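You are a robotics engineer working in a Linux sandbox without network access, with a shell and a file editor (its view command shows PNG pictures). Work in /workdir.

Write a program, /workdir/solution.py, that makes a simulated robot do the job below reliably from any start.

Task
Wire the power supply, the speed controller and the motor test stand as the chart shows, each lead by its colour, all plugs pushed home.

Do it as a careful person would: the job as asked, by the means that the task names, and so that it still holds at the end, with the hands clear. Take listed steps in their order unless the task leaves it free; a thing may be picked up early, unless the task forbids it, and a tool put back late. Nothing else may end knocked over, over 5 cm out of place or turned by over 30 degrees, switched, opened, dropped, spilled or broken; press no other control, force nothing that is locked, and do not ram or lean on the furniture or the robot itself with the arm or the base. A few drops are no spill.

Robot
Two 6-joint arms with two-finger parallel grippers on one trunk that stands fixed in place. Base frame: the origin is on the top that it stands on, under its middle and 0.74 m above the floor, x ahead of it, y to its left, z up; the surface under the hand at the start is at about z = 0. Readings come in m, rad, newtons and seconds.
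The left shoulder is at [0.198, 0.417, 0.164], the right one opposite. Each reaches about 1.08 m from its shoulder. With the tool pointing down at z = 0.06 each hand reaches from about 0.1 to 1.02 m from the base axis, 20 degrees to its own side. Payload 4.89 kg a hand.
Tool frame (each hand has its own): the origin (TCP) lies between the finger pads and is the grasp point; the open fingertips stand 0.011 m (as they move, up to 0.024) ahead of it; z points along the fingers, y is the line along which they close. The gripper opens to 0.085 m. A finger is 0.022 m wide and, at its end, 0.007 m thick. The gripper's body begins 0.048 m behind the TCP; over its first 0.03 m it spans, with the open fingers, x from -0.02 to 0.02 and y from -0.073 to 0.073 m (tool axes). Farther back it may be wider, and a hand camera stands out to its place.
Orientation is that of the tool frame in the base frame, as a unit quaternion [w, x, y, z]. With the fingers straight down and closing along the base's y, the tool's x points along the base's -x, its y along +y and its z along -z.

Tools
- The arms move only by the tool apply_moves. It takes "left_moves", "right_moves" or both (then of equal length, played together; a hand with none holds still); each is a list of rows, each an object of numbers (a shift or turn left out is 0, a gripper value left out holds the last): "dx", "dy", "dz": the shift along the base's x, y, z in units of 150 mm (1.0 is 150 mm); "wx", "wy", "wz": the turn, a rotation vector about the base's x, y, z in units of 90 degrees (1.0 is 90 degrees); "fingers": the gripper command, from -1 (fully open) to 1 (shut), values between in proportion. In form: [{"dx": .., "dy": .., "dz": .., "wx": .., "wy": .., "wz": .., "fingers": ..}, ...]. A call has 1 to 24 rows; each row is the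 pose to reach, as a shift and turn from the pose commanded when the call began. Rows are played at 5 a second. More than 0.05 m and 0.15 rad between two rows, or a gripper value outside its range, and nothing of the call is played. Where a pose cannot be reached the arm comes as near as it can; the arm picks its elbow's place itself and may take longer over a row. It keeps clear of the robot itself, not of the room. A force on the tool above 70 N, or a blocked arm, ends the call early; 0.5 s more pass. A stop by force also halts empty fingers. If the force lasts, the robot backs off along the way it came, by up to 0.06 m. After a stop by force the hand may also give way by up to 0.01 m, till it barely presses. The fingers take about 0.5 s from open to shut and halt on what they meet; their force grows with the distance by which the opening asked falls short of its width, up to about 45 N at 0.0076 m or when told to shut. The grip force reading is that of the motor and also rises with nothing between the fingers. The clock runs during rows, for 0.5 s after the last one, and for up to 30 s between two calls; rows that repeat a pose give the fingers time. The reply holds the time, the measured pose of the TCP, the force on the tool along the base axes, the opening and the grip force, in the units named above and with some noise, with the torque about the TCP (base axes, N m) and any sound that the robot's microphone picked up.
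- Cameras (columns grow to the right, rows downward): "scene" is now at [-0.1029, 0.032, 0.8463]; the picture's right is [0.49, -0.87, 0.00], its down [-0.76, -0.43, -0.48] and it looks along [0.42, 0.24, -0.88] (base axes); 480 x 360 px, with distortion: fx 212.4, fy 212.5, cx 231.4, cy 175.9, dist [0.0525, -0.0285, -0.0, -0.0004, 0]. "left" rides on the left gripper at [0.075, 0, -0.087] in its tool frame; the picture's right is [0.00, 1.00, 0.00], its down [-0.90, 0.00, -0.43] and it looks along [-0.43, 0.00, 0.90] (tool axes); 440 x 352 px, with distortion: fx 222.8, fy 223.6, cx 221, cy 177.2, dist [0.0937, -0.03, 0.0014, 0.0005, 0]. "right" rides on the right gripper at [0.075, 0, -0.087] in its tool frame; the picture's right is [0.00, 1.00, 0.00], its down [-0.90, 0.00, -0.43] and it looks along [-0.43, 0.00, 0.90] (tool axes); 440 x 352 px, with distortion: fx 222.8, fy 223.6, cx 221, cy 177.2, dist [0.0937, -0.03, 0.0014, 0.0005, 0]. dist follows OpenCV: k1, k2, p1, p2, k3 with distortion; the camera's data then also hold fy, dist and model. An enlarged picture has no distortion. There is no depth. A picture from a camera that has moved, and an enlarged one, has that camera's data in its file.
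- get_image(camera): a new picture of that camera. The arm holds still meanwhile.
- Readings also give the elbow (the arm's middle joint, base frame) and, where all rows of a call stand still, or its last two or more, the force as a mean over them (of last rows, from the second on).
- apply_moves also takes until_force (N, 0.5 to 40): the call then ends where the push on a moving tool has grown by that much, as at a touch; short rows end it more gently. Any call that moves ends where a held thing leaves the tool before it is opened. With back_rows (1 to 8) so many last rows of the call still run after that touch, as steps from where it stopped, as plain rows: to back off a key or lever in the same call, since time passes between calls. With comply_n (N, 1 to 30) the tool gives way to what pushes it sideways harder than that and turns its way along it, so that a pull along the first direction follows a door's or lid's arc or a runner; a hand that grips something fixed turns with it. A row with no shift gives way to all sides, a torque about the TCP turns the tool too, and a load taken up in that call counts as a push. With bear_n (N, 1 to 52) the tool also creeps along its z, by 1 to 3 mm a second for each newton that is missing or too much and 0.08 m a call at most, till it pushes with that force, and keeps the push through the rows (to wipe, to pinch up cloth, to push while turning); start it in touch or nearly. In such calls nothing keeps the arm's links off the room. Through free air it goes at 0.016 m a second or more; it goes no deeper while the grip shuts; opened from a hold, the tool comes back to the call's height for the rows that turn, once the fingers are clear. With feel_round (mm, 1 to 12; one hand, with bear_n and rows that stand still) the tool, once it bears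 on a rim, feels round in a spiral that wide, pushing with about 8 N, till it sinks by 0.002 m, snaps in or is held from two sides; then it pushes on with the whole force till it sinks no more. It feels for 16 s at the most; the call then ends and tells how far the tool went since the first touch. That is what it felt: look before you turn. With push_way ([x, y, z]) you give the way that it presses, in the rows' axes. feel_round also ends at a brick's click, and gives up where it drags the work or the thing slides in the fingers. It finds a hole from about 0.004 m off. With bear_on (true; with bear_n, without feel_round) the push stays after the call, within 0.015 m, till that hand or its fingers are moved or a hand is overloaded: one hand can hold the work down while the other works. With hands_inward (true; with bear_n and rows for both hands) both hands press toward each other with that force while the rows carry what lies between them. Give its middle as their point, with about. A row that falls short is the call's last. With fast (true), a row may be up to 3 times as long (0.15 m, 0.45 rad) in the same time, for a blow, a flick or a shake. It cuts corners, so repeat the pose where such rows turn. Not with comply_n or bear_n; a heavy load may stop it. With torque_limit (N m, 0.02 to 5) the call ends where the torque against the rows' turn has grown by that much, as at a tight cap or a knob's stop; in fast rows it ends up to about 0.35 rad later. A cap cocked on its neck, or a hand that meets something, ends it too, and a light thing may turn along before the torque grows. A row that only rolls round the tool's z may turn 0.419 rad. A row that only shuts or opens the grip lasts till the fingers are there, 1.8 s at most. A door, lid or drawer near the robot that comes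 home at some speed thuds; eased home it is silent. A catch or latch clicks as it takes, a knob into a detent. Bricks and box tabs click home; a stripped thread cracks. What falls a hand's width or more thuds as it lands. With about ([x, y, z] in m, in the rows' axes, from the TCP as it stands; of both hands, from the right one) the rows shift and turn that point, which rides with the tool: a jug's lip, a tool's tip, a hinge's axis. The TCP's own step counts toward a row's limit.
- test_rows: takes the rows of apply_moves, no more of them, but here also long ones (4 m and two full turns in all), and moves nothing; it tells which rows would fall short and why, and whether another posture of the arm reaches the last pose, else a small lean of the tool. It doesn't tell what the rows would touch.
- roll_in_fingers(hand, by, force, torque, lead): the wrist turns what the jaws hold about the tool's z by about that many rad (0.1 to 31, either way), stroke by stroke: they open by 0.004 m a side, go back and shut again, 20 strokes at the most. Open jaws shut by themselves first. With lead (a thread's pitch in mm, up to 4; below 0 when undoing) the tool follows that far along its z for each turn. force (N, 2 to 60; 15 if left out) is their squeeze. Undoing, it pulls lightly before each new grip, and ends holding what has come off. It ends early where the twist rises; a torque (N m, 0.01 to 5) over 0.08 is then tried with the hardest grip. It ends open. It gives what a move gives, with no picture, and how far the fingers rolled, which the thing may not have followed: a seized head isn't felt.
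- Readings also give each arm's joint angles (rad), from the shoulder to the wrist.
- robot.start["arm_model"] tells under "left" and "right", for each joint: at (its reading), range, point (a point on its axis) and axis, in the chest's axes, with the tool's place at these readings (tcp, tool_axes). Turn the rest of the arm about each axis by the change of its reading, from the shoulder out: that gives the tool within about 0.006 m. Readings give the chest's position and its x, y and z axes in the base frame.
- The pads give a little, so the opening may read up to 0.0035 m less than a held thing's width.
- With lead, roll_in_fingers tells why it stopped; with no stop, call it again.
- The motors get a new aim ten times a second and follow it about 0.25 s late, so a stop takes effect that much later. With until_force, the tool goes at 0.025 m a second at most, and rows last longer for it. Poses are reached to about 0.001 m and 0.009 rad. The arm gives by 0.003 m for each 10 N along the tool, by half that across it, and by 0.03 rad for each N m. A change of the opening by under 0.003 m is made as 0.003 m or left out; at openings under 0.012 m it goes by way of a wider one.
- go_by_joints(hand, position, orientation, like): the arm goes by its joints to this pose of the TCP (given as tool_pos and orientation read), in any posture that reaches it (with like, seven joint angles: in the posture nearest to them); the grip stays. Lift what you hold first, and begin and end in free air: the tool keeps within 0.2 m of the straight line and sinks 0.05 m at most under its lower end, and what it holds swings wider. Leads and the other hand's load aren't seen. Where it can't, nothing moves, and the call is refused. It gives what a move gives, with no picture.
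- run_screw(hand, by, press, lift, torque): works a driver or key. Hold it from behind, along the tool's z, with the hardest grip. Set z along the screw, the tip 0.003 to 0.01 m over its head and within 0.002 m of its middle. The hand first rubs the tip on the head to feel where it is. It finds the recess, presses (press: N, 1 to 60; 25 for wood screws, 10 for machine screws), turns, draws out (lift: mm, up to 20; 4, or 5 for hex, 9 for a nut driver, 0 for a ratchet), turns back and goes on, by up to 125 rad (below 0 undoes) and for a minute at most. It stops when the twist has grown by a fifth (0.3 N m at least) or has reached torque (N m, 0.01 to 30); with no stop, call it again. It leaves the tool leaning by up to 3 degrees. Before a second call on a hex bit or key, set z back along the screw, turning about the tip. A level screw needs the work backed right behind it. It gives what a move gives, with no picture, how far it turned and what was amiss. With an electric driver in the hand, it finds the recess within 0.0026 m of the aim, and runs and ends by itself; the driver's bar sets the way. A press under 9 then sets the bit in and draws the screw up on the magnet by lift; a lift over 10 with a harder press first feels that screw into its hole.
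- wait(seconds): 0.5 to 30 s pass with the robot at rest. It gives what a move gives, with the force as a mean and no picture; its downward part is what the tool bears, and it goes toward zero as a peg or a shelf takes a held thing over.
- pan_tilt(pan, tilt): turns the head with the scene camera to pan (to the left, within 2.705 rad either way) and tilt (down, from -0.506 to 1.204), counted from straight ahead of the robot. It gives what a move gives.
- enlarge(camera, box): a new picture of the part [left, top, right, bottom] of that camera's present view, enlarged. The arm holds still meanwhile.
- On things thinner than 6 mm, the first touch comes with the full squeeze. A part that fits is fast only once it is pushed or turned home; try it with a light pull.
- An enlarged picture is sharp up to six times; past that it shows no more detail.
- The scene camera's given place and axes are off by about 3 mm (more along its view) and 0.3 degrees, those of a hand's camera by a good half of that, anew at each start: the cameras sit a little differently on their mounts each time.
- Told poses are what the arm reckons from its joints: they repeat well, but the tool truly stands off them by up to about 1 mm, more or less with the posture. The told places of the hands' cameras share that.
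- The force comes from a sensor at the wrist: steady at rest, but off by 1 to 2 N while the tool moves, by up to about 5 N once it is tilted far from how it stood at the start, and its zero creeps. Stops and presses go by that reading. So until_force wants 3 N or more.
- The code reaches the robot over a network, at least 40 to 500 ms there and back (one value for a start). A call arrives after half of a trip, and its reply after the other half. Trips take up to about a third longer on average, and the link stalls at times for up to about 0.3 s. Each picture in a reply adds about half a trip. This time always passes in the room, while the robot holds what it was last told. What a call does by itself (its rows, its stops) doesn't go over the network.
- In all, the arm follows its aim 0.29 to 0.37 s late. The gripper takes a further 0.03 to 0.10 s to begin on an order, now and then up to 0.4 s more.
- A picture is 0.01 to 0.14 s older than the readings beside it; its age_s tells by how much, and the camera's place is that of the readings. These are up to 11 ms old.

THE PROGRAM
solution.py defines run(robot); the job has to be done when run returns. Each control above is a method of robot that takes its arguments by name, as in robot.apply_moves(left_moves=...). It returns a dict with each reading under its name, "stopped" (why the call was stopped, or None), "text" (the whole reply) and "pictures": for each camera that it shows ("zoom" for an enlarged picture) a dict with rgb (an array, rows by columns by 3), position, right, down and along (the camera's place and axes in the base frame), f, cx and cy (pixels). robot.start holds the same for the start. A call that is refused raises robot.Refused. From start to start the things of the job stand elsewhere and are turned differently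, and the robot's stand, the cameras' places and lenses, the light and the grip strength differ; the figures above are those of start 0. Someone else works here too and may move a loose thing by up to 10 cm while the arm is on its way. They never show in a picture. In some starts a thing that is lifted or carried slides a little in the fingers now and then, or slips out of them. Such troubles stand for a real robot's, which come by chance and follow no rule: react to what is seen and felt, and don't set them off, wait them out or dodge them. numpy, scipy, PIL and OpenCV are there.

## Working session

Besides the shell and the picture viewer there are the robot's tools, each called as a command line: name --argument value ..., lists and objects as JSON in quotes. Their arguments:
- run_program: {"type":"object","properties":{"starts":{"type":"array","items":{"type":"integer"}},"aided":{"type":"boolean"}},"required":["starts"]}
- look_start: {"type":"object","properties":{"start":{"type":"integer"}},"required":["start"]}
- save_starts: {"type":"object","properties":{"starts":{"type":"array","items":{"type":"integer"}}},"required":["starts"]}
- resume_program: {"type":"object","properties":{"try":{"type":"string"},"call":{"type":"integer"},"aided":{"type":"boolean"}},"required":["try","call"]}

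Start 0 reads:
clock: 0.0
left_tool_pos: [0.2067, 0.9248, 0.2952]
left_orientation: [0.0, 0.0, 1.0, 0.0]
left_wrist_force: [0.0, 0.0, 0.0]
left_wrist_torque: [0.0, 0.0, 0.0]
left_gripper_width: 0.0851
left_grasp_force: 0.1
left_joint angles: [-1.546, 0.047, 0.0, 1.656, 1.702, 1.571, -1.546]
left_elbow: [0.067, 0.4401, 0.589]
right_tool_pos: [0.3863, 0.0426, 0.3267]
right_orientation: [0.0, 0.0, 1.0, 0.0]
right_wrist_force: [0.0, 0.0, 0.0]
right_wrist_torque: [0.0, 0.0, 0.0]
right_gripper_width: 0.0851
right_grasp_force: 0.0
right_joint angles: [0.717, 0.138, 0.0, 1.475, 1.613, 1.571, 0.717]
right_elbow: [0.0991, -0.3771, 0.585]
chest position: [0.0, 0.0001, 0.164]
chest axes: [[1.0, 0.0, 0.0], [0.0, 1.0, 0.0], [0.0, 0.0, 1.0]]
head pan, tilt: [0.511, 1.065]
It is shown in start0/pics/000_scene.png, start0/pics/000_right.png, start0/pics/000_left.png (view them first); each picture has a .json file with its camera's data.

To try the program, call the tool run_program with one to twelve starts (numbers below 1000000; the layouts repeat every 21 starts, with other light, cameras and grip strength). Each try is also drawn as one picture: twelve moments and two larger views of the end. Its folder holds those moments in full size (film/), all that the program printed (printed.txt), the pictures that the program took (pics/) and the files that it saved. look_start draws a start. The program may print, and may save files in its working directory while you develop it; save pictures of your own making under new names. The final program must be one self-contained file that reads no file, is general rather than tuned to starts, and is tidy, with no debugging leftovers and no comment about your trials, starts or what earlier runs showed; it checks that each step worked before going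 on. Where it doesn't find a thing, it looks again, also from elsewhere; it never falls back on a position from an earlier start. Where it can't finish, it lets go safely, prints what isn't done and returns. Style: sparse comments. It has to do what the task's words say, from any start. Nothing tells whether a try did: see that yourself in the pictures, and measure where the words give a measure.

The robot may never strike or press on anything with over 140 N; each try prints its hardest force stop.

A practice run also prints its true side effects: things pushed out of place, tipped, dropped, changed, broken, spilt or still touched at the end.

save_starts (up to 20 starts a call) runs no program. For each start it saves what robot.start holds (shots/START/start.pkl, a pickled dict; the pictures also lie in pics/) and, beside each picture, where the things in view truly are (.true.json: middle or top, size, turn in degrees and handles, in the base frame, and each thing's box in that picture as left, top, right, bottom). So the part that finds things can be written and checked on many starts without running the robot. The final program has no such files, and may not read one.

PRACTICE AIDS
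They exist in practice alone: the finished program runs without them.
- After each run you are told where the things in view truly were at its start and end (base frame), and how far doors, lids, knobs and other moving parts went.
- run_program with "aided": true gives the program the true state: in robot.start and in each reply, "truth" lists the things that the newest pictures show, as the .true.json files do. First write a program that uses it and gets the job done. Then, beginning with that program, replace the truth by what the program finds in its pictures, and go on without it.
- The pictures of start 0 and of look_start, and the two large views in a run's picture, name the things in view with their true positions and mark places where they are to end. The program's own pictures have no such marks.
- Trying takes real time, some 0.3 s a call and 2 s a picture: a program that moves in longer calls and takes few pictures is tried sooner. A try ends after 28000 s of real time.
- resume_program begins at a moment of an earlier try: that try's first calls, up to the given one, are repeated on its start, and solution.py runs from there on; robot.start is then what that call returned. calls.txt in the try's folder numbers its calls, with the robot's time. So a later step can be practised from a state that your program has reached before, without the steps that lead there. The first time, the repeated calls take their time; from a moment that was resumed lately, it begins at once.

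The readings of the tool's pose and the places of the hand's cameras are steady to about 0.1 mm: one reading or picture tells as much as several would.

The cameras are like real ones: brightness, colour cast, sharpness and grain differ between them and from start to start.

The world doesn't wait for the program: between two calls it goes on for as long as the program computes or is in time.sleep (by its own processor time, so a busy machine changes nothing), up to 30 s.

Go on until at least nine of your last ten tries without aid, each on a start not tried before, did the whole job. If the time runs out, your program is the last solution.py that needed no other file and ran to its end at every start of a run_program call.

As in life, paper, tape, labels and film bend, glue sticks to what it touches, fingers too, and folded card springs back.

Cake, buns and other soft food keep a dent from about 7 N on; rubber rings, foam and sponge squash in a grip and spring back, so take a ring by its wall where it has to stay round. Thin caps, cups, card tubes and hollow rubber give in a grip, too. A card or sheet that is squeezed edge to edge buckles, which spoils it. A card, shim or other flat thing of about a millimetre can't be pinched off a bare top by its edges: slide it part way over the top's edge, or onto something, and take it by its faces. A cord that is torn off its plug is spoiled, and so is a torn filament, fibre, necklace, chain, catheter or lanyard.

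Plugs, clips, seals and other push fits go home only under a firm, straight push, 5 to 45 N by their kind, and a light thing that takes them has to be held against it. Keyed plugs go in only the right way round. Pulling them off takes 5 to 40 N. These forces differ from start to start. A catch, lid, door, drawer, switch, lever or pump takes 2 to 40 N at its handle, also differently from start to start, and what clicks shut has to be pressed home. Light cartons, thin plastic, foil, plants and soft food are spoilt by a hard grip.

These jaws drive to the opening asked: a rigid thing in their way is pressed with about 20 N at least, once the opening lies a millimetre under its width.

```bash
cd /workdir; ls -laR . | head -50; cat start0/pics/*.json; nproc; free -g; python3 -V; pip list 2>/dev/null
```

```text
.:
total 16
drwxr-xr-x  4 agent agent 4096 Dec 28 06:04 .
drwxr-xr-x 22 root  root  4096 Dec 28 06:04 ..
drwxr-xr-x  2 agent agent 4096 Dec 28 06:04 pics
drwxr-xr-x  3 agent agent 4096 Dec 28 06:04 start0

./pics:
total 8
drwxr-xr-x 2 agent agent 4096 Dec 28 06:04 .
drwxr-xr-x 4 agent agent 4096 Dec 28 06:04 ..

./start0:
total 12
drwxr-xr-x 3 agent agent 4096 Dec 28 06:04 .
drwxr-xr-x 4 agent agent 4096 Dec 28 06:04 ..
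drwxr-xr-x 2 agent agent 4096 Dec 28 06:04 pics

./start0/pics:
total 704
drwxr-xr-x 2 agent agent   4096 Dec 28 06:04 .
drwxr-xr-x 3 agent agent   4096 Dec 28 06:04 ..
-rw-r--r-- 1 agent agent    270 Jan  1  1970 000_left.json
-rw-r--r-- 1 agent agent 235732 Jan  1  1970 000_left.png
-rw-r--r-- 1 agent agent    266 Jan  1  1970 000_right.json
-rw-r--r-- 1 agent agent 207172 Jan  1  1970 000_right.png
-rw-r--r-- 1 agent agent    274 Jan  1  1970 000_scene.json
-rw-r--r-- 1 agent agent 250921 Jan  1  1970 000_scene.png
{"position": [0.132, 0.9245, 0.3829], "right": [0.0001, 1.0, 0.0015], "down": [0.9017, -0.0008, 0.4323], "along": [0.4323, 0.0014, -0.9017], "f": 222.8, "cx": 221.0, "cy": 177.2, "fy": 223.6, "dist": [0.0937, -0.03, 0.0014, 0.0005, 0], "model": "radial", "age_s": 0.019}{"position": [0.3112, 0.0418, 0.4134], "right": [0.0, 1.0, 0.0019], "down": [0.902, -0.0009, 0.4318], "along": [0.4318, 0.0018, -0.902], "f": 222.8, "cx": 221.0, "cy": 177.2, "fy": 223.6, "dist": [0.0937, -0.03, 0.0014, 0.0005, 0], "model": "radial", "age_s": 0.046}{"position": [-0.1029, 0.032, 0.8463], "right": [0.4887, -0.8724, 0.0], "down": [-0.7634, -0.4276, -0.4841], "along": [0.4224, 0.2366, -0.875], "f": 212.4, "cx": 231.4, "cy": 175.9, "fy": 212.5, "dist": [0.0525, -0.0285, -0.0, -0.0004, 0], "model": "radial", "age_s": 0.032}2
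               total        used        free      shared  buff/cache   available
Mem:               3           0           3           0           0           3
Swap:              0           0           0
Python 3.13.15
```

View /workdir/start0/pics/000_scene.png

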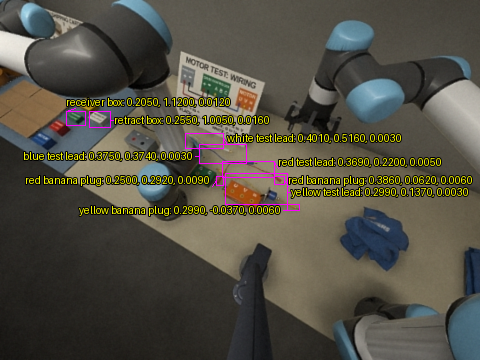

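View /workdir/start0/pics/000_right.png

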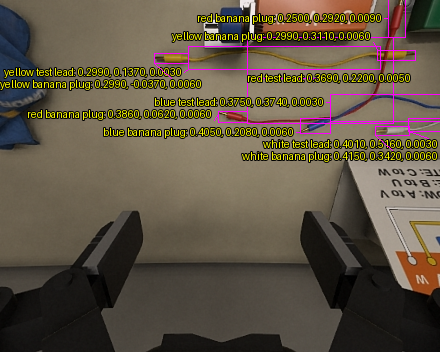

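View /workdir/start0/pics/000_left.png

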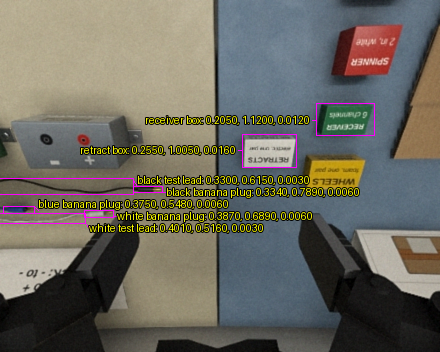

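save_starts --starts '[0,1,2,3,4,5,6,7,8,9,10,11,12,13,14,15,16,17,18,19]'

```text
shots/0: start.pkl, pics/000_scene.true.json, pics/000_right.true.json, pics/000_left.true.json
shots/1: start.pkl, pics/000_scene.true.json, pics/000_right.true.json, pics/000_left.true.json
shots/2: start.pkl, pics/000_scene.true.json, pics/000_right.true.json, pics/000_left.true.json
shots/3: start.pkl, pics/000_scene.true.json, pics/000_right.true.json, pics/000_left.true.json
shots/4: start.pkl, pics/000_scene.true.json, pics/000_right.true.json, pics/000_left.true.json
shots/5: start.pkl, pics/000_scene.true.json, pics/000_right.true.json, pics/000_left.true.json
shots/6: start.pkl, pics/000_scene.true.json, pics/000_right.true.json, pics/000_left.true.json
shots/7: start.pkl, pics/000_scene.true.json, pics/000_right.true.json, pics/000_left.true.json
shots/8: start.pkl, pics/000_scene.true.json, pics/000_right.true.json, pics/000_left.true.json
shots/9: start.pkl, pics/000_scene.true.json, pics/000_right.true.json, pics/000_left.true.json
shots/10: start.pkl, pics/000_scene.true.json, pics/000_right.true.json, pics/000_left.true.json
shots/11: start.pkl, pics/000_scene.true.json, pics/000_right.true.json, pics/000_left.true.json
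shots/12: start.pkl, pics/000_scene.true.json, pics/000_right.true.json, pics/000_left.true.json
shots/13: start.pkl, pics/000_scene.true.json, pics/000_right.true.json, pics/000_left.true.json
shots/14: start.pkl, pics/000_scene.true.json, pics/000_right.true.json, pics/000_left.true.json
shots/15: start.pkl, pics/000_scene.true.json, pics/000_right.true.json, pics/000_left.true.json
shots/16: start.pkl, pics/000_scene.true.json, pics/000_right.true.json, pics/000_left.true.json
shots/17: start.pkl, pics/000_scene.true.json, pics/000_right.true.json, pics/000_left.true.json
shots/18: start.pkl, pics/000_scene.true.json, pics/000_right.true.json, pics/000_left.true.json
shots/19: start.pkl, pics/000_scene.true.json, pics/000_right.true.json, pics/000_left.true.json
```

look_start --start 1

```text
clock: 0.0
left_tool_pos: [0.5138, 0.5739, 0.259]
left_orientation: [0.0, 0.0, 1.0, 0.0]
left_wrist_force: [0.0, 0.0, 0.0]
left_wrist_torque: [0.0, 0.0, 0.0]
left_gripper_width: 0.0852
left_grasp_force: 0.0
left_joint angles: [-0.611, -0.052, 0.0, 1.848, 1.796, 1.571, -0.611]
left_elbow: [0.046, 0.401, 0.5879]
right_tool_pos: [0.4654, 0.0914, 0.3256]
right_orientation: [0.0, -0.001, 1.0, 0.0]
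right_wrist_force: [0.0, 0.0, 0.0]
right_wrist_torque: [0.0, 0.0, 0.0]
right_gripper_width: 0.0852
right_grasp_force: 0.1
right_joint angles: [0.695, 0.353, 0.0, 1.206, 1.559, 1.571, 0.691]
right_elbow: [0.168, -0.3209, 0.5629]
chest position: [0.0, -0.0, 0.1641]
chest axes: [[1.0, 0.0, 0.0], [0.0, 1.0, 0.0], [0.0, 0.0, 1.0]]
pictures: runs/002_start1/pics/000_scene.png, runs/002_start1/pics/000_right.png, runs/002_start1/pics/000_left.png
```

```bash
cd /workdir; ls -R shots/0; for f in shots/0/pics/*.true.json; do echo $f; cat $f; echo; done; python3 -c "
import pickle
s=pickle.load(open('shots/0/start.pkl','rb'))
for k,v in s.items():
    if k=='pictures':
        for c,p in v.items(): print(c,{a:(b if a!='rgb' else b.shape) for a,b in p.items()})
    else: print(k,repr(v))
"; python3 -c "
import numpy,scipy,cv2,PIL
print(numpy.__version__,scipy.__version__,cv2.__version__,PIL.__version__)
import pkgutil;print([m.name for m in pkgutil.iter_modules() if 'site' in str(m.module_finder) or 'dist' in str(m.module_finder)])"; which gcc g++ tesseract; fc-list | head
```

```text
shots/0:
pics
start.pkl

shots/0/pics:
000_left.json
000_left.png
000_left.true.json
000_right.json
000_right.png
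000_right.true.json
000_scene.json
000_scene.png
000_scene.true.json
shots/0/pics/000_left.true.json
{"time_s": 0.0, "things": [{"name": "red test lead", "centre": [0.369, 0.22, 0.005], "corners": [[0.274, 0.292, 0.011], [0.392, 0.085, 0.006], [0.396, 0.093, 0.005], [0.356, 0.294, 0.007]], "top_z": 0.011}, {"name": "red banana plug", "centre": [0.25, 0.292, 0.009], "size": [0.012, 0.012, 0.052], "yaw": 25.0, "tilt": 86, "foot_top_z": [0.002, 0.017]}, {"name": "red banana plug", "centre": [0.386, 0.062, 0.006], "size": [0.012, 0.012, 0.052], "yaw": -14.0, "tilt": 90, "foot_top_z": [-0.001, 0.013]}, {"name": "black test lead", "centre": [0.33, 0.615, 0.003], "corners": [[0.327, 0.465, 0.006], [0.327, 0.465, 0.006], [0.334, 0.765, 0.006], [0.334, 0.765, 0.006]], "top_z": 0.006, "box": [-6, 178, 133, 194]}, {"name": "black banana plug", "centre": [0.334, 0.789, 0.006], "size": [0.012, 0.012, 0.052], "yaw": 0.0, "tilt": 90, "foot_top_z": [0.0, 0.012], "box": [133, 186, 162, 192]}, {"name": "yellow test lead", "centre": [0.299, 0.137, 0.003], "corners": [[0.299, -0.013, 0.006], [0.299, -0.013, 0.006], [0.299, 0.287, 0.006], [0.299, 0.287, 0.006]], "top_z": 0.006}, {"name": "yellow banana plug", "centre": [0.299, 0.311, 0.006], "size": [0.012, 0.012, 0.052], "yaw": 1.0, "tilt": 90, "foot_top_z": [0.0, 0.012]}, {"name": "yellow banana plug", "centre": [0.299, -0.037, 0.006], "size": [0.012, 0.012, 0.052], "yaw": 179.0, "tilt": 90, "foot_top_z": [0.0, 0.012]}, {"name": "blue test lead", "centre": [0.375, 0.374, 0.003], "corners": [[0.375, 0.524, 0.006], [0.395, 0.23, 0.006], [0.395, 0.23, 0.006], [0.375, 0.524, 0.006]], "top_z": 0.006}, {"name": "blue banana plug", "centre": [0.375, 0.548, 0.006], "size": [0.012, 0.012, 0.052], "yaw": -1.0, "tilt": 90, "foot_top_z": [-0.001, 0.013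], "box": [3, 206, 34, 213]}, {"name": "blue banana plug", "centre": [0.405, 0.208, 0.006], "size": [0.012, 0.012, 0.052], "yaw": -153.0, "tilt": 90, "foot_top_z": [-0.001, 0.013]}, {"name": "white test lead", "centre": [0.401, 0.516, 0.003], "corners": [[0.389, 0.665, 0.006], [0.413, 0.366, 0.006], [0.413, 0.366, 0.006], [0.389, 0.665, 0.006]], "top_z": 0.006, "box": [-6, 213, 85, 223]}, {"name": "white banana plug", "centre": [0.387, 0.689, 0.006], "size": [0.012, 0.012, 0.052], "yaw": 7.0, "tilt": 90, "foot_top_z": [0.0, 0.012], "box": [84, 210, 113, 217]}, {"name": "white banana plug", "centre": [0.415, 0.342, 0.006], "size": [0.012, 0.012, 0.052], "yaw": 153.0, "tilt": 90, "foot_top_z": [0.0, 0.012]}, {"name": "retract box", "centre": [0.255, 1.005, 0.016], "size": [0.08, 0.048, 0.032], "yaw": -90.0, "tilt": 0, "foot_top_z": [0.0, 0.032], "box": [242, 134, 296, 167]}, {"name": "receiver box", "centre": [0.205, 1.12, 0.012], "size": [0.066, 0.044, 0.024], "yaw": -90.0, "tilt": 0, "foot_top_z": [0.0, 0.024], "box": [316, 103, 374, 135]}]}
shots/0/pics/000_right.true.json
{"time_s": 0.0, "things": [{"name": "red test lead", "centre": [0.369, 0.22, 0.005], "corners": [[0.274, 0.292, 0.011], [0.392, 0.085, 0.006], [0.396, 0.093, 0.005], [0.356, 0.294, 0.007]], "top_z": 0.011, "box": [247, 37, 393, 123]}, {"name": "red banana plug", "centre": [0.25, 0.292, 0.009], "size": [0.012, 0.012, 0.052], "yaw": 25.0, "tilt": 86, "foot_top_z": [0.002, 0.017], "box": [388, -5, 405, 37]}, {"name": "red banana plug", "centre": [0.386, 0.062, 0.006], "size": [0.012, 0.012, 0.052], "yaw": -14.0, "tilt": 90, "foot_top_z": [-0.001, 0.013], "box": [218, 111, 247, 122]}, {"name": "black test lead", "centre": [0.33, 0.615, 0.003], "corners": [[0.327, 0.465, 0.006], [0.327, 0.465, 0.006], [0.334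, 0.765, 0.006], [0.334, 0.765, 0.006]], "top_z": 0.006}, {"name": "black banana plug", "centre": [0.334, 0.789, 0.006], "size": [0.012, 0.012, 0.052], "yaw": 0.0, "tilt": 90, "foot_top_z": [0.0, 0.012]}, {"name": "yellow test lead", "centre": [0.299, 0.137, 0.003], "corners": [[0.299, -0.013, 0.006], [0.299, -0.013, 0.006], [0.299, 0.287, 0.006], [0.299, 0.287, 0.006]], "top_z": 0.006, "box": [188, 46, 380, 69]}, {"name": "yellow banana plug", "centre": [0.299, 0.311, 0.006], "size": [0.012, 0.012, 0.052], "yaw": 1.0, "tilt": 90, "foot_top_z": [0.0, 0.012], "box": [377, 50, 415, 60]}, {"name": "yellow banana plug", "centre": [0.299, -0.037, 0.006], "size": [0.012, 0.012, 0.052], "yaw": 179.0, "tilt": 90, "foot_top_z": [0.0, 0.012], "box": [154, 53, 188, 63]}, {"name": "blue test lead", "centre": [0.375, 0.374, 0.003], "corners": [[0.375, 0.524, 0.006], [0.395, 0.23, 0.006], [0.395, 0.23, 0.006], [0.375, 0.524, 0.006]], "top_z": 0.006, "box": [330, 94, 449, 121]}, {"name": "blue banana plug", "centre": [0.375, 0.548, 0.006], "size": [0.012, 0.012, 0.052], "yaw": -1.0, "tilt": 90, "foot_top_z": [-0.001, 0.013]}, {"name": "blue banana plug", "centre": [0.405, 0.208, 0.006], "size": [0.012, 0.012, 0.052], "yaw": -153.0, "tilt": 90, "foot_top_z": [-0.001, 0.013], "box": [300, 118, 330, 133]}, {"name": "white test lead", "centre": [0.401, 0.516, 0.003], "corners": [[0.389, 0.665, 0.006], [0.413, 0.366, 0.006], [0.413, 0.366, 0.006], [0.389, 0.665, 0.006]], "top_z": 0.006, "box": [408, 118, 449, 131]}, {"name": "white banana plug", "centre": [0.387, 0.689, 0.006], "size": [0.012, 0.012, 0.052], "yaw": 7.0, "tilt": 90, "foot_top_z": [0.0, 0.012]}, {"name": "white banana plug", "centre": [0.415, 0.342, 0.006], "size": [0.012, 0.012, 0.052], "yaw": 153.0, "tilt": 90, "foot_top_z":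 [0.0, 0.012], "box": [375, 126, 409, 135]}, {"name": "retract box", "centre": [0.255, 1.005, 0.016], "size": [0.08, 0.048, 0.032], "yaw": -90.0, "tilt": 0, "foot_top_z": [0.0, 0.032]}, {"name": "receiver box", "centre": [0.205, 1.12, 0.012], "size": [0.066, 0.044, 0.024], "yaw": -90.0, "tilt": 0, "foot_top_z": [0.0, 0.024]}]}
shots/0/pics/000_scene.true.json
{"time_s": 0.0, "things": [{"name": "red test lead", "centre": [0.369, 0.22, 0.005], "corners": [[0.274, 0.292, 0.011], [0.392, 0.085, 0.006], [0.396, 0.093, 0.005], [0.356, 0.294, 0.007]], "top_z": 0.011, "box": [222, 161, 274, 177]}, {"name": "red banana plug", "centre": [0.25, 0.292, 0.009], "size": [0.012, 0.012, 0.052], "yaw": 25.0, "tilt": 86, "foot_top_z": [0.002, 0.017], "box": [216, 176, 223, 185]}, {"name": "red banana plug", "centre": [0.386, 0.062, 0.006], "size": [0.012, 0.012, 0.052], "yaw": -14.0, "tilt": 90, "foot_top_z": [-0.001, 0.013], "box": [274, 176, 284, 184]}, {"name": "black test lead", "centre": [0.33, 0.615, 0.003], "corners": [[0.327, 0.465, 0.006], [0.327, 0.465, 0.006], [0.334, 0.765, 0.006], [0.334, 0.765, 0.006]], "top_z": 0.006}, {"name": "black banana plug", "centre": [0.334, 0.789, 0.006], "size": [0.012, 0.012, 0.052], "yaw": 0.0, "tilt": 90, "foot_top_z": [0.0, 0.012]}, {"name": "yellow test lead", "centre": [0.299, 0.137, 0.003], "corners": [[0.299, -0.013, 0.006], [0.299, -0.013, 0.006], [0.299, 0.287, 0.006], [0.299, 0.287, 0.006]], "top_z": 0.006, "box": [225, 173, 287, 204]}, {"name": "yellow banana plug", "centre": [0.299, 0.311, 0.006], "size": [0.012, 0.012, 0.052], "yaw": 1.0, "tilt": 90, "foot_top_z": [0.0, 0.012]}, {"name": "yellow banana plug", "centre": [0.299, -0.037, 0.006], "size": [0.012, 0.012, 0.052], "yaw": 179.0, "tilt": 90, "foot_top_z": [0.0, 0.012], "box":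 [287, 204, 299, 210]}, {"name": "blue test lead", "centre": [0.375, 0.374, 0.003], "corners": [[0.375, 0.524, 0.006], [0.395, 0.23, 0.006], [0.395, 0.23, 0.006], [0.375, 0.524, 0.006]], "top_z": 0.006, "box": [199, 144, 246, 163]}, {"name": "blue banana plug", "centre": [0.375, 0.548, 0.006], "size": [0.012, 0.012, 0.052], "yaw": -1.0, "tilt": 90, "foot_top_z": [-0.001, 0.013]}, {"name": "blue banana plug", "centre": [0.405, 0.208, 0.006], "size": [0.012, 0.012, 0.052], "yaw": -153.0, "tilt": 90, "foot_top_z": [-0.001, 0.013]}, {"name": "white test lead", "centre": [0.401, 0.516, 0.003], "corners": [[0.389, 0.665, 0.006], [0.413, 0.366, 0.006], [0.413, 0.366, 0.006], [0.389, 0.665, 0.006]], "top_z": 0.006, "box": [185, 133, 223, 148]}, {"name": "white banana plug", "centre": [0.387, 0.689, 0.006], "size": [0.012, 0.012, 0.052], "yaw": 7.0, "tilt": 90, "foot_top_z": [0.0, 0.012]}, {"name": "white banana plug", "centre": [0.415, 0.342, 0.006], "size": [0.012, 0.012, 0.052], "yaw": 153.0, "tilt": 90, "foot_top_z": [0.0, 0.012]}, {"name": "retract box", "centre": [0.255, 1.005, 0.016], "size": [0.08, 0.048, 0.032], "yaw": -90.0, "tilt": 0, "foot_top_z": [0.0, 0.032], "box": [89, 111, 110, 127]}, {"name": "receiver box", "centre": [0.205, 1.12, 0.012], "size": [0.066, 0.044, 0.024], "yaw": -90.0, "tilt": 0, "foot_top_z": [0.0, 0.024], "box": [66, 111, 85, 125]}]}
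stopped None
text 'clock: 0.0\nleft_tool_pos: [0.2067, 0.9248, 0.2952]\nleft_orientation: [0.0, 0.0, 1.0, 0.0]\nleft_wrist_force: [0.0, 0.0, 0.0]\nleft_wrist_torque: [0.0, 0.0, 0.0]\nleft_gripper_width: 0.0851\nleft_grasp_force: 0.1\nleft_joint angles: [-1.546, 0.047, 0.0, 1.656, 1.702, 1.571, -1.546]\nleft_elbow: [0.067, 0.4401, 0.589]\nright_tool_pos: [0.3863, 0.0426, 0.3267]\nright_orientation: [0.0, 0.0, 1.0, 0.0]\nright_wrist_force: [0.0, 0.0, 0.0]\nright_wrist_torque: [0.0, 0.0, 0.0]\nright_gripper_width: 0.0851\nright_grasp_force: 0.0\nright_joint angles: [0.717, 0.138, 0.0, 1.475, 1.613, 1.571, 0.717]\nright_elbow: [0.0991, -0.3771, 0.585]\nchest position: [0.0, 0.0001, 0.164]\nchest axes: [[1.0, 0.0, 0.0], [0.0, 1.0, 0.0], [0.0, 0.0, 1.0]]\nhead pan, tilt: [0.511, 1.065]'
clock 0.0
left_tool_pos [0.2067, 0.9248, 0.2952]
left_orientation [0.0, 0.0, 1.0, 0.0]
left_wrist_force [0.0, 0.0, 0.0]
left_wrist_torque [0.0, 0.0, 0.0]
left_gripper_width 0.0851
left_grasp_force 0.1
left_joint angles [-1.546, 0.047, 0.0, 1.656, 1.702, 1.571, -1.546]
left_elbow [0.067, 0.4401, 0.589]
right_tool_pos [0.3863, 0.0426, 0.3267]
right_orientation [0.0, 0.0, 1.0, 0.0]
right_wrist_force [0.0, 0.0, 0.0]
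right_wrist_torque [0.0, 0.0, 0.0]
right_gripper_width 0.0851
right_grasp_force 0.0
right_joint angles [0.717, 0.138, 0.0, 1.475, 1.613, 1.571, 0.717]
right_elbow [0.0991, -0.3771, 0.585]
chest position [0.0, 0.0001, 0.164]
chest axes [[1.0, 0.0, 0.0], [0.0, 1.0, 0.0], [0.0, 0.0, 1.0]]
head pan, tilt [0.511, 1.065]
scene {'position': array([-0.1029,  0.032 ,  0.8463]), 'right': array([ 0.4887, -0.8724,  0.    ]), 'down': array([-0.7634, -0.4276, -0.4841]), 'along': array([ 0.4224,  0.2366, -0.875 ]), 'f': 212.4, 'cx': 231.4, 'cy': 175.9, 'fy': 212.5, 'dist': array([ 0.0525, -0.0285, -0.    , -0.0004,  0.    ]), 'model': 'radial', 'age_s': 0.032, 'rgb': (360, 480, 3)}
right {'position': array([0.3112, 0.0418, 0.4134]), 'right': array([0.    , 1.    , 0.0019]), 'down': array([ 9.020e-01, -9.000e-04,  4.318e-01]), 'along': array([ 0.4318,  0.0018, -0.902 ]), 'f': 222.8, 'cx': 221.0, 'cy': 177.2, 'fy': 223.6, 'dist': array([ 0.0937, -0.03  ,  0.0014,  0.0005,  0.    ]), 'model': 'radial', 'age_s': 0.046, 'rgb': (352, 440, 3)}
left {'position': array([0.132 , 0.9245, 0.3829]), 'right': array([1.0e-04, 1.0e+00, 1.5e-03]), 'down': array([ 9.017e-01, -8.000e-04,  4.323e-01]), 'along': array([ 0.4323,  0.0014, -0.9017]), 'f': 222.8, 'cx': 221.0, 'cy': 177.2, 'fy': 223.6, 'dist': array([ 0.0937, -0.03  ,  0.0014,  0.0005,  0.    ]), 'model': 'radial', 'age_s': 0.019, 'rgb': (352, 440, 3)}
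arm_model {'left': {'at': [-1.54584, 0.0466, 0.0, 1.65562, 1.70222, 1.57062, -1.54566], 'range': [[-2.96706, 2.96706], [-1.65806, 1.95477], [0.0, 0.0], [0.03491, 2.86234], [-1.15192, 4.76475], [-2.96706, 2.96706], [-3.05433, 3.05433]], 'point': [[0.06, 0.42, 0.0], [0.198, 0.4166, 0.0], [0.198, 0.4166, 0.0], [0.0675, 0.4396, 0.4246], [0.0772, 0.8281, 0.3732], [0.2042, 0.8249, 0.3732], [0.2067, 0.9249, 0.2733]], 'axis': [[0.0, 0.0, -1.0], [-0.9997, 0.025, 0.0], [0.0, 0.0, 0.0], [-0.9997, 0.025, 0.0], [0.9997, -0.025, 0.0], [0.025, 0.9997, 0.0001], [-0.0001, -0.0001, 1.0]], 'slides': [False, False, False, False, False, False, False], 'tcp': [0.2067, 0.9249, 0.1312], 'tool_axes': [[-1.0, -0.0001, -0.0001], [-0.0001, 1.0, 0.0001], [0.0001, 0.0001, -1.0]]}, 'right': {'at': [0.71733, 0.13718, 0.0, 1.4748, 1.61234, 1.5701, 0.7175], 'range': [[-2.96706, 2.96706], [-1.65806, 1.95477], [0.0, 0.0], [0.03491, 2.86234], [-1.15192, 4.76475], [-2.96706, 2.96706], [-3.05433, 3.05433]], 'point': [[0.06, -0.42, 0.0], [-0.0307, -0.316, 0.0], [-0.0307, -0.316, 0.0], [0.0992, -0.3765, 0.421], [0.3944, -0.119, 0.4048], [0.3109, -0.0233, 0.4048], [0.3862, 0.0425, 0.3049]], 'axis': [[0.0, 0.0, 1.0], [-0.6574, 0.7536, 0.0], [0.0, 0.0, 0.0], [-0.6574, 0.7536, 0.0], [0.6574, -0.7536, 0.0], [-0.7536, -0.6574, -0.0003], [-0.0003, 0.0007, -1.0]], 'slides': [False, False, False, False, False, False, False], 'tcp': [0.3862, 0.0426, 0.1628], 'tool_axes': [[-1.0, 0.0002, 0.0003], [0.0002, 1.0, 0.0007], [-0.0003, 0.0007, -1.0]]}}
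2.3.5 1.16.1 4.12.0 12.3.0
['OpenGL', 'PIL', 'absl', 'etils', 'fsspec', 'glfw', 'importlib_resources', 'mujoco', 'numpy', 'scipy', 'typing_extensions', 'zipp']which: no gcc in (/usr/local/sbin:/usr/local/bin:/usr/sbin:/usr/bin:/sbin:/bin)
which: no g++ in (/usr/local/sbin:/usr/local/bin:/usr/sbin:/usr/bin:/sbin:/bin)
which: no tesseract in (/usr/local/sbin:/usr/local/bin:/usr/sbin:/usr/bin:/sbin:/bin)
bash: fc-list: command not found
```

```bash
cd /workdir; mkdir -p dev; cat > dev/mont.py <<'E'
import sys,cv2,numpy as np
def mont(files,cols,out,scale=1.0,label=True):
    ims=[]
    for f in files:
        im=cv2.imread(f) if isinstance(f,str) else f
        if scale!=1: im=cv2.resize(im,None,fx=scale,fy=scale,interpolation=cv2.INTER_AREA if scale<1 else cv2.INTER_CUBIC)
        if label and isinstance(f,str): cv2.putText(im,f[-34:],(3,12),0,0.4,(0,255,255),1)
        ims.append(im)
    h=max(i.shape[0] for i in ims);w=max(i.shape[1] for i in ims)
    rows=-(-len(ims)//cols)
    M=np.zeros((rows*h,cols*w,3),np.uint8)
    for k,i in enumerate(ims): M[k//cols*h:k//cols*h+i.shape[0],k%cols*w:k%cols*w+i.shape[1]]=i
    cv2.imwrite(out,M)
if __name__=='__main__':
    mont(sys.argv[4:],int(sys.argv[2]),sys.argv[1],float(sys.argv[3]))
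E
python3 dev/mont.py dev/m1.png 4 1 $(for i in $(seq 0 11); do echo shots/$i/pics/000_scene.png; done)
```

```text
(no output)
```

View /workdir/dev/m1.png

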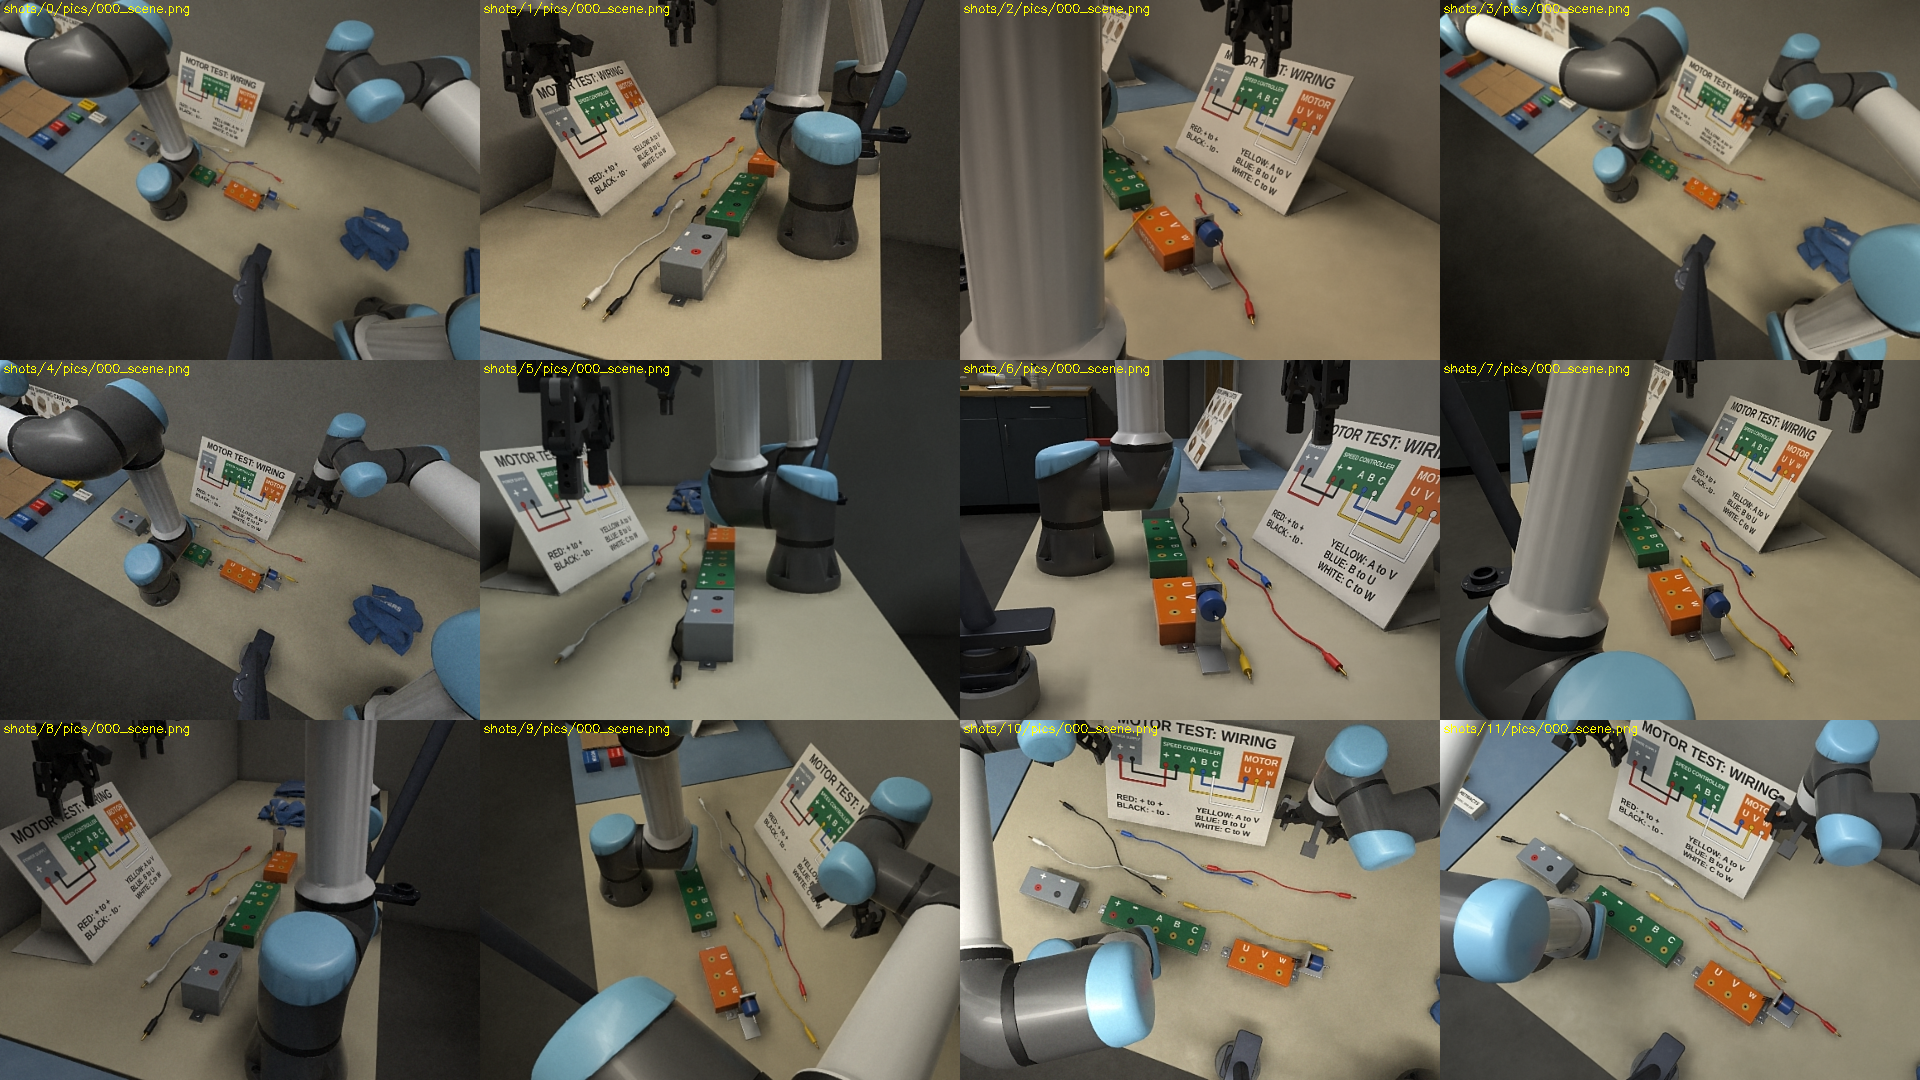

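```bash
cd /workdir; python3 dev/mont.py dev/m1.png 4 1 $(for i in $(seq 12 19); do echo shots/$i/pics/000_scene.png; done); python3 dev/mont.py dev/m2.png 4 1 $(for i in $(seq 0 5); do echo shots/$i/pics/000_right.png shots/$i/pics/000_left.png; done)
python3 -c "
import pickle,json
for i in range(20):
    s=pickle.load(open(f'shots/{i}/start.pkl','rb'))
    p=s['pictures']
    print(i,s['left_tool_pos'],s['right_tool_pos'],s['chest position'],s.get('head pan, tilt'),p['scene']['position'],p['scene']['rgb'].shape,p['scene']['f'],p['left']['rgb'].shape,p['left']['f'],p['right']['f'], s['arm_model']['left']['point'][0], s['left_joint angles'])
"
```

```text
0 [0.2067, 0.9248, 0.2952] [0.3863, 0.0426, 0.3267] [0.0, 0.0001, 0.164] [0.511, 1.065] [-0.1029  0.032   0.8463] (360, 480, 3) 212.4 (352, 440, 3) 222.8 222.8 [0.06, 0.42, 0.0] [-1.546, 0.047, 0.0, 1.656, 1.702, 1.571, -1.546]
1 [0.5138, 0.5739, 0.259] [0.4654, 0.0914, 0.3256] [0.0, -0.0, 0.1641] None [0.0023 1.1975 0.4294] (360, 480, 3) 449.7 (352, 440, 3) 222.8 222.8 [0.06, 0.42, 0.0] [-0.611, -0.052, 0.0, 1.848, 1.796, 1.571, -0.611]
2 [0.1672, 0.8073, 0.3466] [0.3867, 0.0355, 0.3213] [-0.0, 0.0, 0.164] None [-0.0428 -0.5749  0.4903] (360, 480, 3) 455.7 (352, 440, 3) 222.8 222.8 [0.06, 0.42, 0.0] [-1.641, -0.269, 0.0, 1.803, 1.534, 1.571, -1.641]
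3 [0.1579, 0.7989, 0.3264] [0.4691, 0.0707, 0.2502] [-0.0001, -0.0, 0.1639] [0.62, 1.115] [-0.1095  0.036   0.8432] (360, 480, 3) 206.5 (352, 440, 3) 222.8 222.8 [0.06, 0.42, 0.0] [-1.667, -0.298, 0.0, 1.873, 1.576, 1.571, -1.667]
4 [0.2078, 0.9134, 0.347] [0.4737, 0.0292, 0.2549] [-0.0002, -0.0, 0.164] [0.478, 1.0] [-0.0982  0.0321  0.8508] (360, 480, 3) 230.8 (352, 440, 3) 222.8 222.8 [0.06, 0.42, 0.0] [-1.543, 0.012, 0.0, 1.559, 1.571, 1.571, -1.543]
5 [0.3489, 0.9007, 0.2685] [0.385, 0.0488, 0.342] [-0.0001, 0.0003, 0.1639] None [0.2    1.3869 0.333 ] (360, 480, 3) 488.5 (352, 440, 3) 222.8 222.8 [0.06, 0.42, 0.0] [-1.269, 0.14, 0.0, 1.621, 1.766, 1.574, -1.269]
6 [0.2079, 0.9156, 0.2993] [0.3823, 0.0677, 0.3025] [-0.0001, -0.0002, 0.164] None [ 0.1622 -0.5063  0.3812] (360, 480, 3) 488.5 (352, 440, 3) 222.8 222.8 [0.06, 0.42, 0.0] [-1.545, 0.024, 0.0, 1.669, 1.691, 1.569, -1.545]
7 [0.482, 0.6279, 0.2642] [0.5615, 0.0134, 0.3122] [0.0001, -0.0002, 0.164] None [ 0.0187 -0.6608  0.5042] (360, 480, 3) 438.3 (352, 440, 3) 222.8 222.8 [0.06, 0.42, 0.0] [-0.747, -0.077, 0.0, 1.857, 1.782, 1.571, -0.747]
8 [0.5588, 0.2072, 0.2872] [0.6138, -0.2049, 0.3235] [0.0001, -0.0, 0.1639] None [0.0137 0.8348 0.5114] (360, 480, 3) 398.3 (352, 440, 3) 222.8 222.8 [0.06, 0.42, 0.0] [0.154, 0.089, 0.0, 1.63, 1.719, 1.571, 0.154]
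9 [0.3097, 0.7818, 0.3042] [0.4738, 0.0257, 0.2512] [-0.0002, -0.0002, 0.1641] None [ 0.0965 -0.3257  0.8891] (360, 480, 3) 394.4 (352, 440, 3) 222.8 222.8 [0.06, 0.42, 0.0] [-1.278, -0.169, 0.0, 1.834, 1.665, 1.571, -1.278]
10 [0.4627, 0.5045, 0.3302] [0.4733, 0.0306, 0.2774] [-0.0001, 0.0001, 0.1641] None [0.0642 0.1282 1.1199] (360, 480, 3) 453.9 (352, 440, 3) 222.8 222.8 [0.06, 0.42, 0.0] [-0.538, -0.244, 0.0, 1.826, 1.581, 1.571, -0.538]
11 [0.4298, 0.4531, 0.2998] [0.4747, 0.0053, 0.298] [0.0001, -0.0, 0.1639] None [-0.0329 -0.0637  1.083 ] (360, 480, 3) 472.9 (352, 440, 3) 222.8 222.8 [0.06, 0.42, 0.0] [-0.459, -0.347, 0.0, 1.974, 1.627, 1.571, -0.459]
12 [0.571, 0.4213, 0.302] [0.5593, -0.0462, 0.2823] [0.0, -0.0, 0.164] None [ 0.099  -0.789   0.3558] (360, 480, 3) 475.2 (352, 440, 3) 222.8 222.8 [0.06, 0.42, 0.0] [-0.269, 0.007, 0.0, 1.679, 1.688, 1.571, -0.267]
13 [0.4457, 0.5404, 0.2858] [0.4746, 0.0057, 0.2662] [-0.0, 0.0, 0.1641] None [-0.0017 -0.6096  0.4067] (360, 480, 3) 488.5 (352, 440, 3) 222.8 222.8 [0.06, 0.42, 0.0] [-0.642, -0.257, 0.0, 1.948, 1.689, 1.569, -0.642]
14 [0.3504, 0.8951, 0.343] [0.3874, 0.0295, 0.3405] [0.0, 0.0001, 0.1641] [0.525, 1.091] [-0.1048  0.032   0.8448] (360, 480, 3) 209.4 (352, 440, 3) 222.8 222.8 [0.06, 0.42, 0.0] [-1.265, 0.115, 0.0, 1.459, 1.574, 1.571, -1.265]
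15 [0.5087, 0.5533, 0.3506] [0.4731, 0.0443, 0.2613] [0.0, 0.0, 0.164] None [ 0.0349 -0.6067  0.4257] (360, 480, 3) 488.5 (352, 440, 3) 222.8 222.8 [0.06, 0.42, 0.0] [-0.579, -0.101, 0.0, 1.656, 1.553, 1.571, -0.581]
16 [0.4108, 0.4766, 0.3517] [0.471, 0.0587, 0.2857] [0.0, 0.0, 0.164] None [0.0481 0.2221 1.0692] (360, 480, 3) 488.5 (352, 440, 3) 222.8 222.8 [0.06, 0.42, 0.0] [-0.546, -0.389, 0.0, 1.868, 1.478, 1.571, -0.546]
17 [0.1459, 0.7905, 0.3365] [0.4721, 0.0478, 0.2865] [0.0, -0.0, 0.1639] None [ 0.1058 -0.6382  0.4648] (360, 480, 3) 436.4 (352, 440, 3) 222.8 222.8 [0.06, 0.42, 0.0] [-1.703, -0.326, 0.0, 1.868, 1.541, 1.571, -1.702]
18 [0.3157, 0.7883, 0.3109] [0.4704, 0.0637, 0.2665] [0.0001, 0.0001, 0.1638] None [ 0.1111 -0.6171  0.4208] (360, 480, 3) 415.7 (352, 440, 3) 222.8 222.8 [0.06, 0.42, 0.0] [-1.267, -0.148, 0.0, 1.799, 1.651, 1.571, -1.267]
19 [0.35, 0.8956, 0.3368] [0.3881, 0.0212, 0.3287] [0.0001, 0.0, 0.164] [0.476, 1.042] [-0.1005  0.0306  0.8479] (360, 480, 3) 207.5 (352, 440, 3) 222.8 222.8 [0.06, 0.42, 0.0] [-1.267, 0.115, 0.0, 1.475, 1.588, 1.571, -1.265]
```

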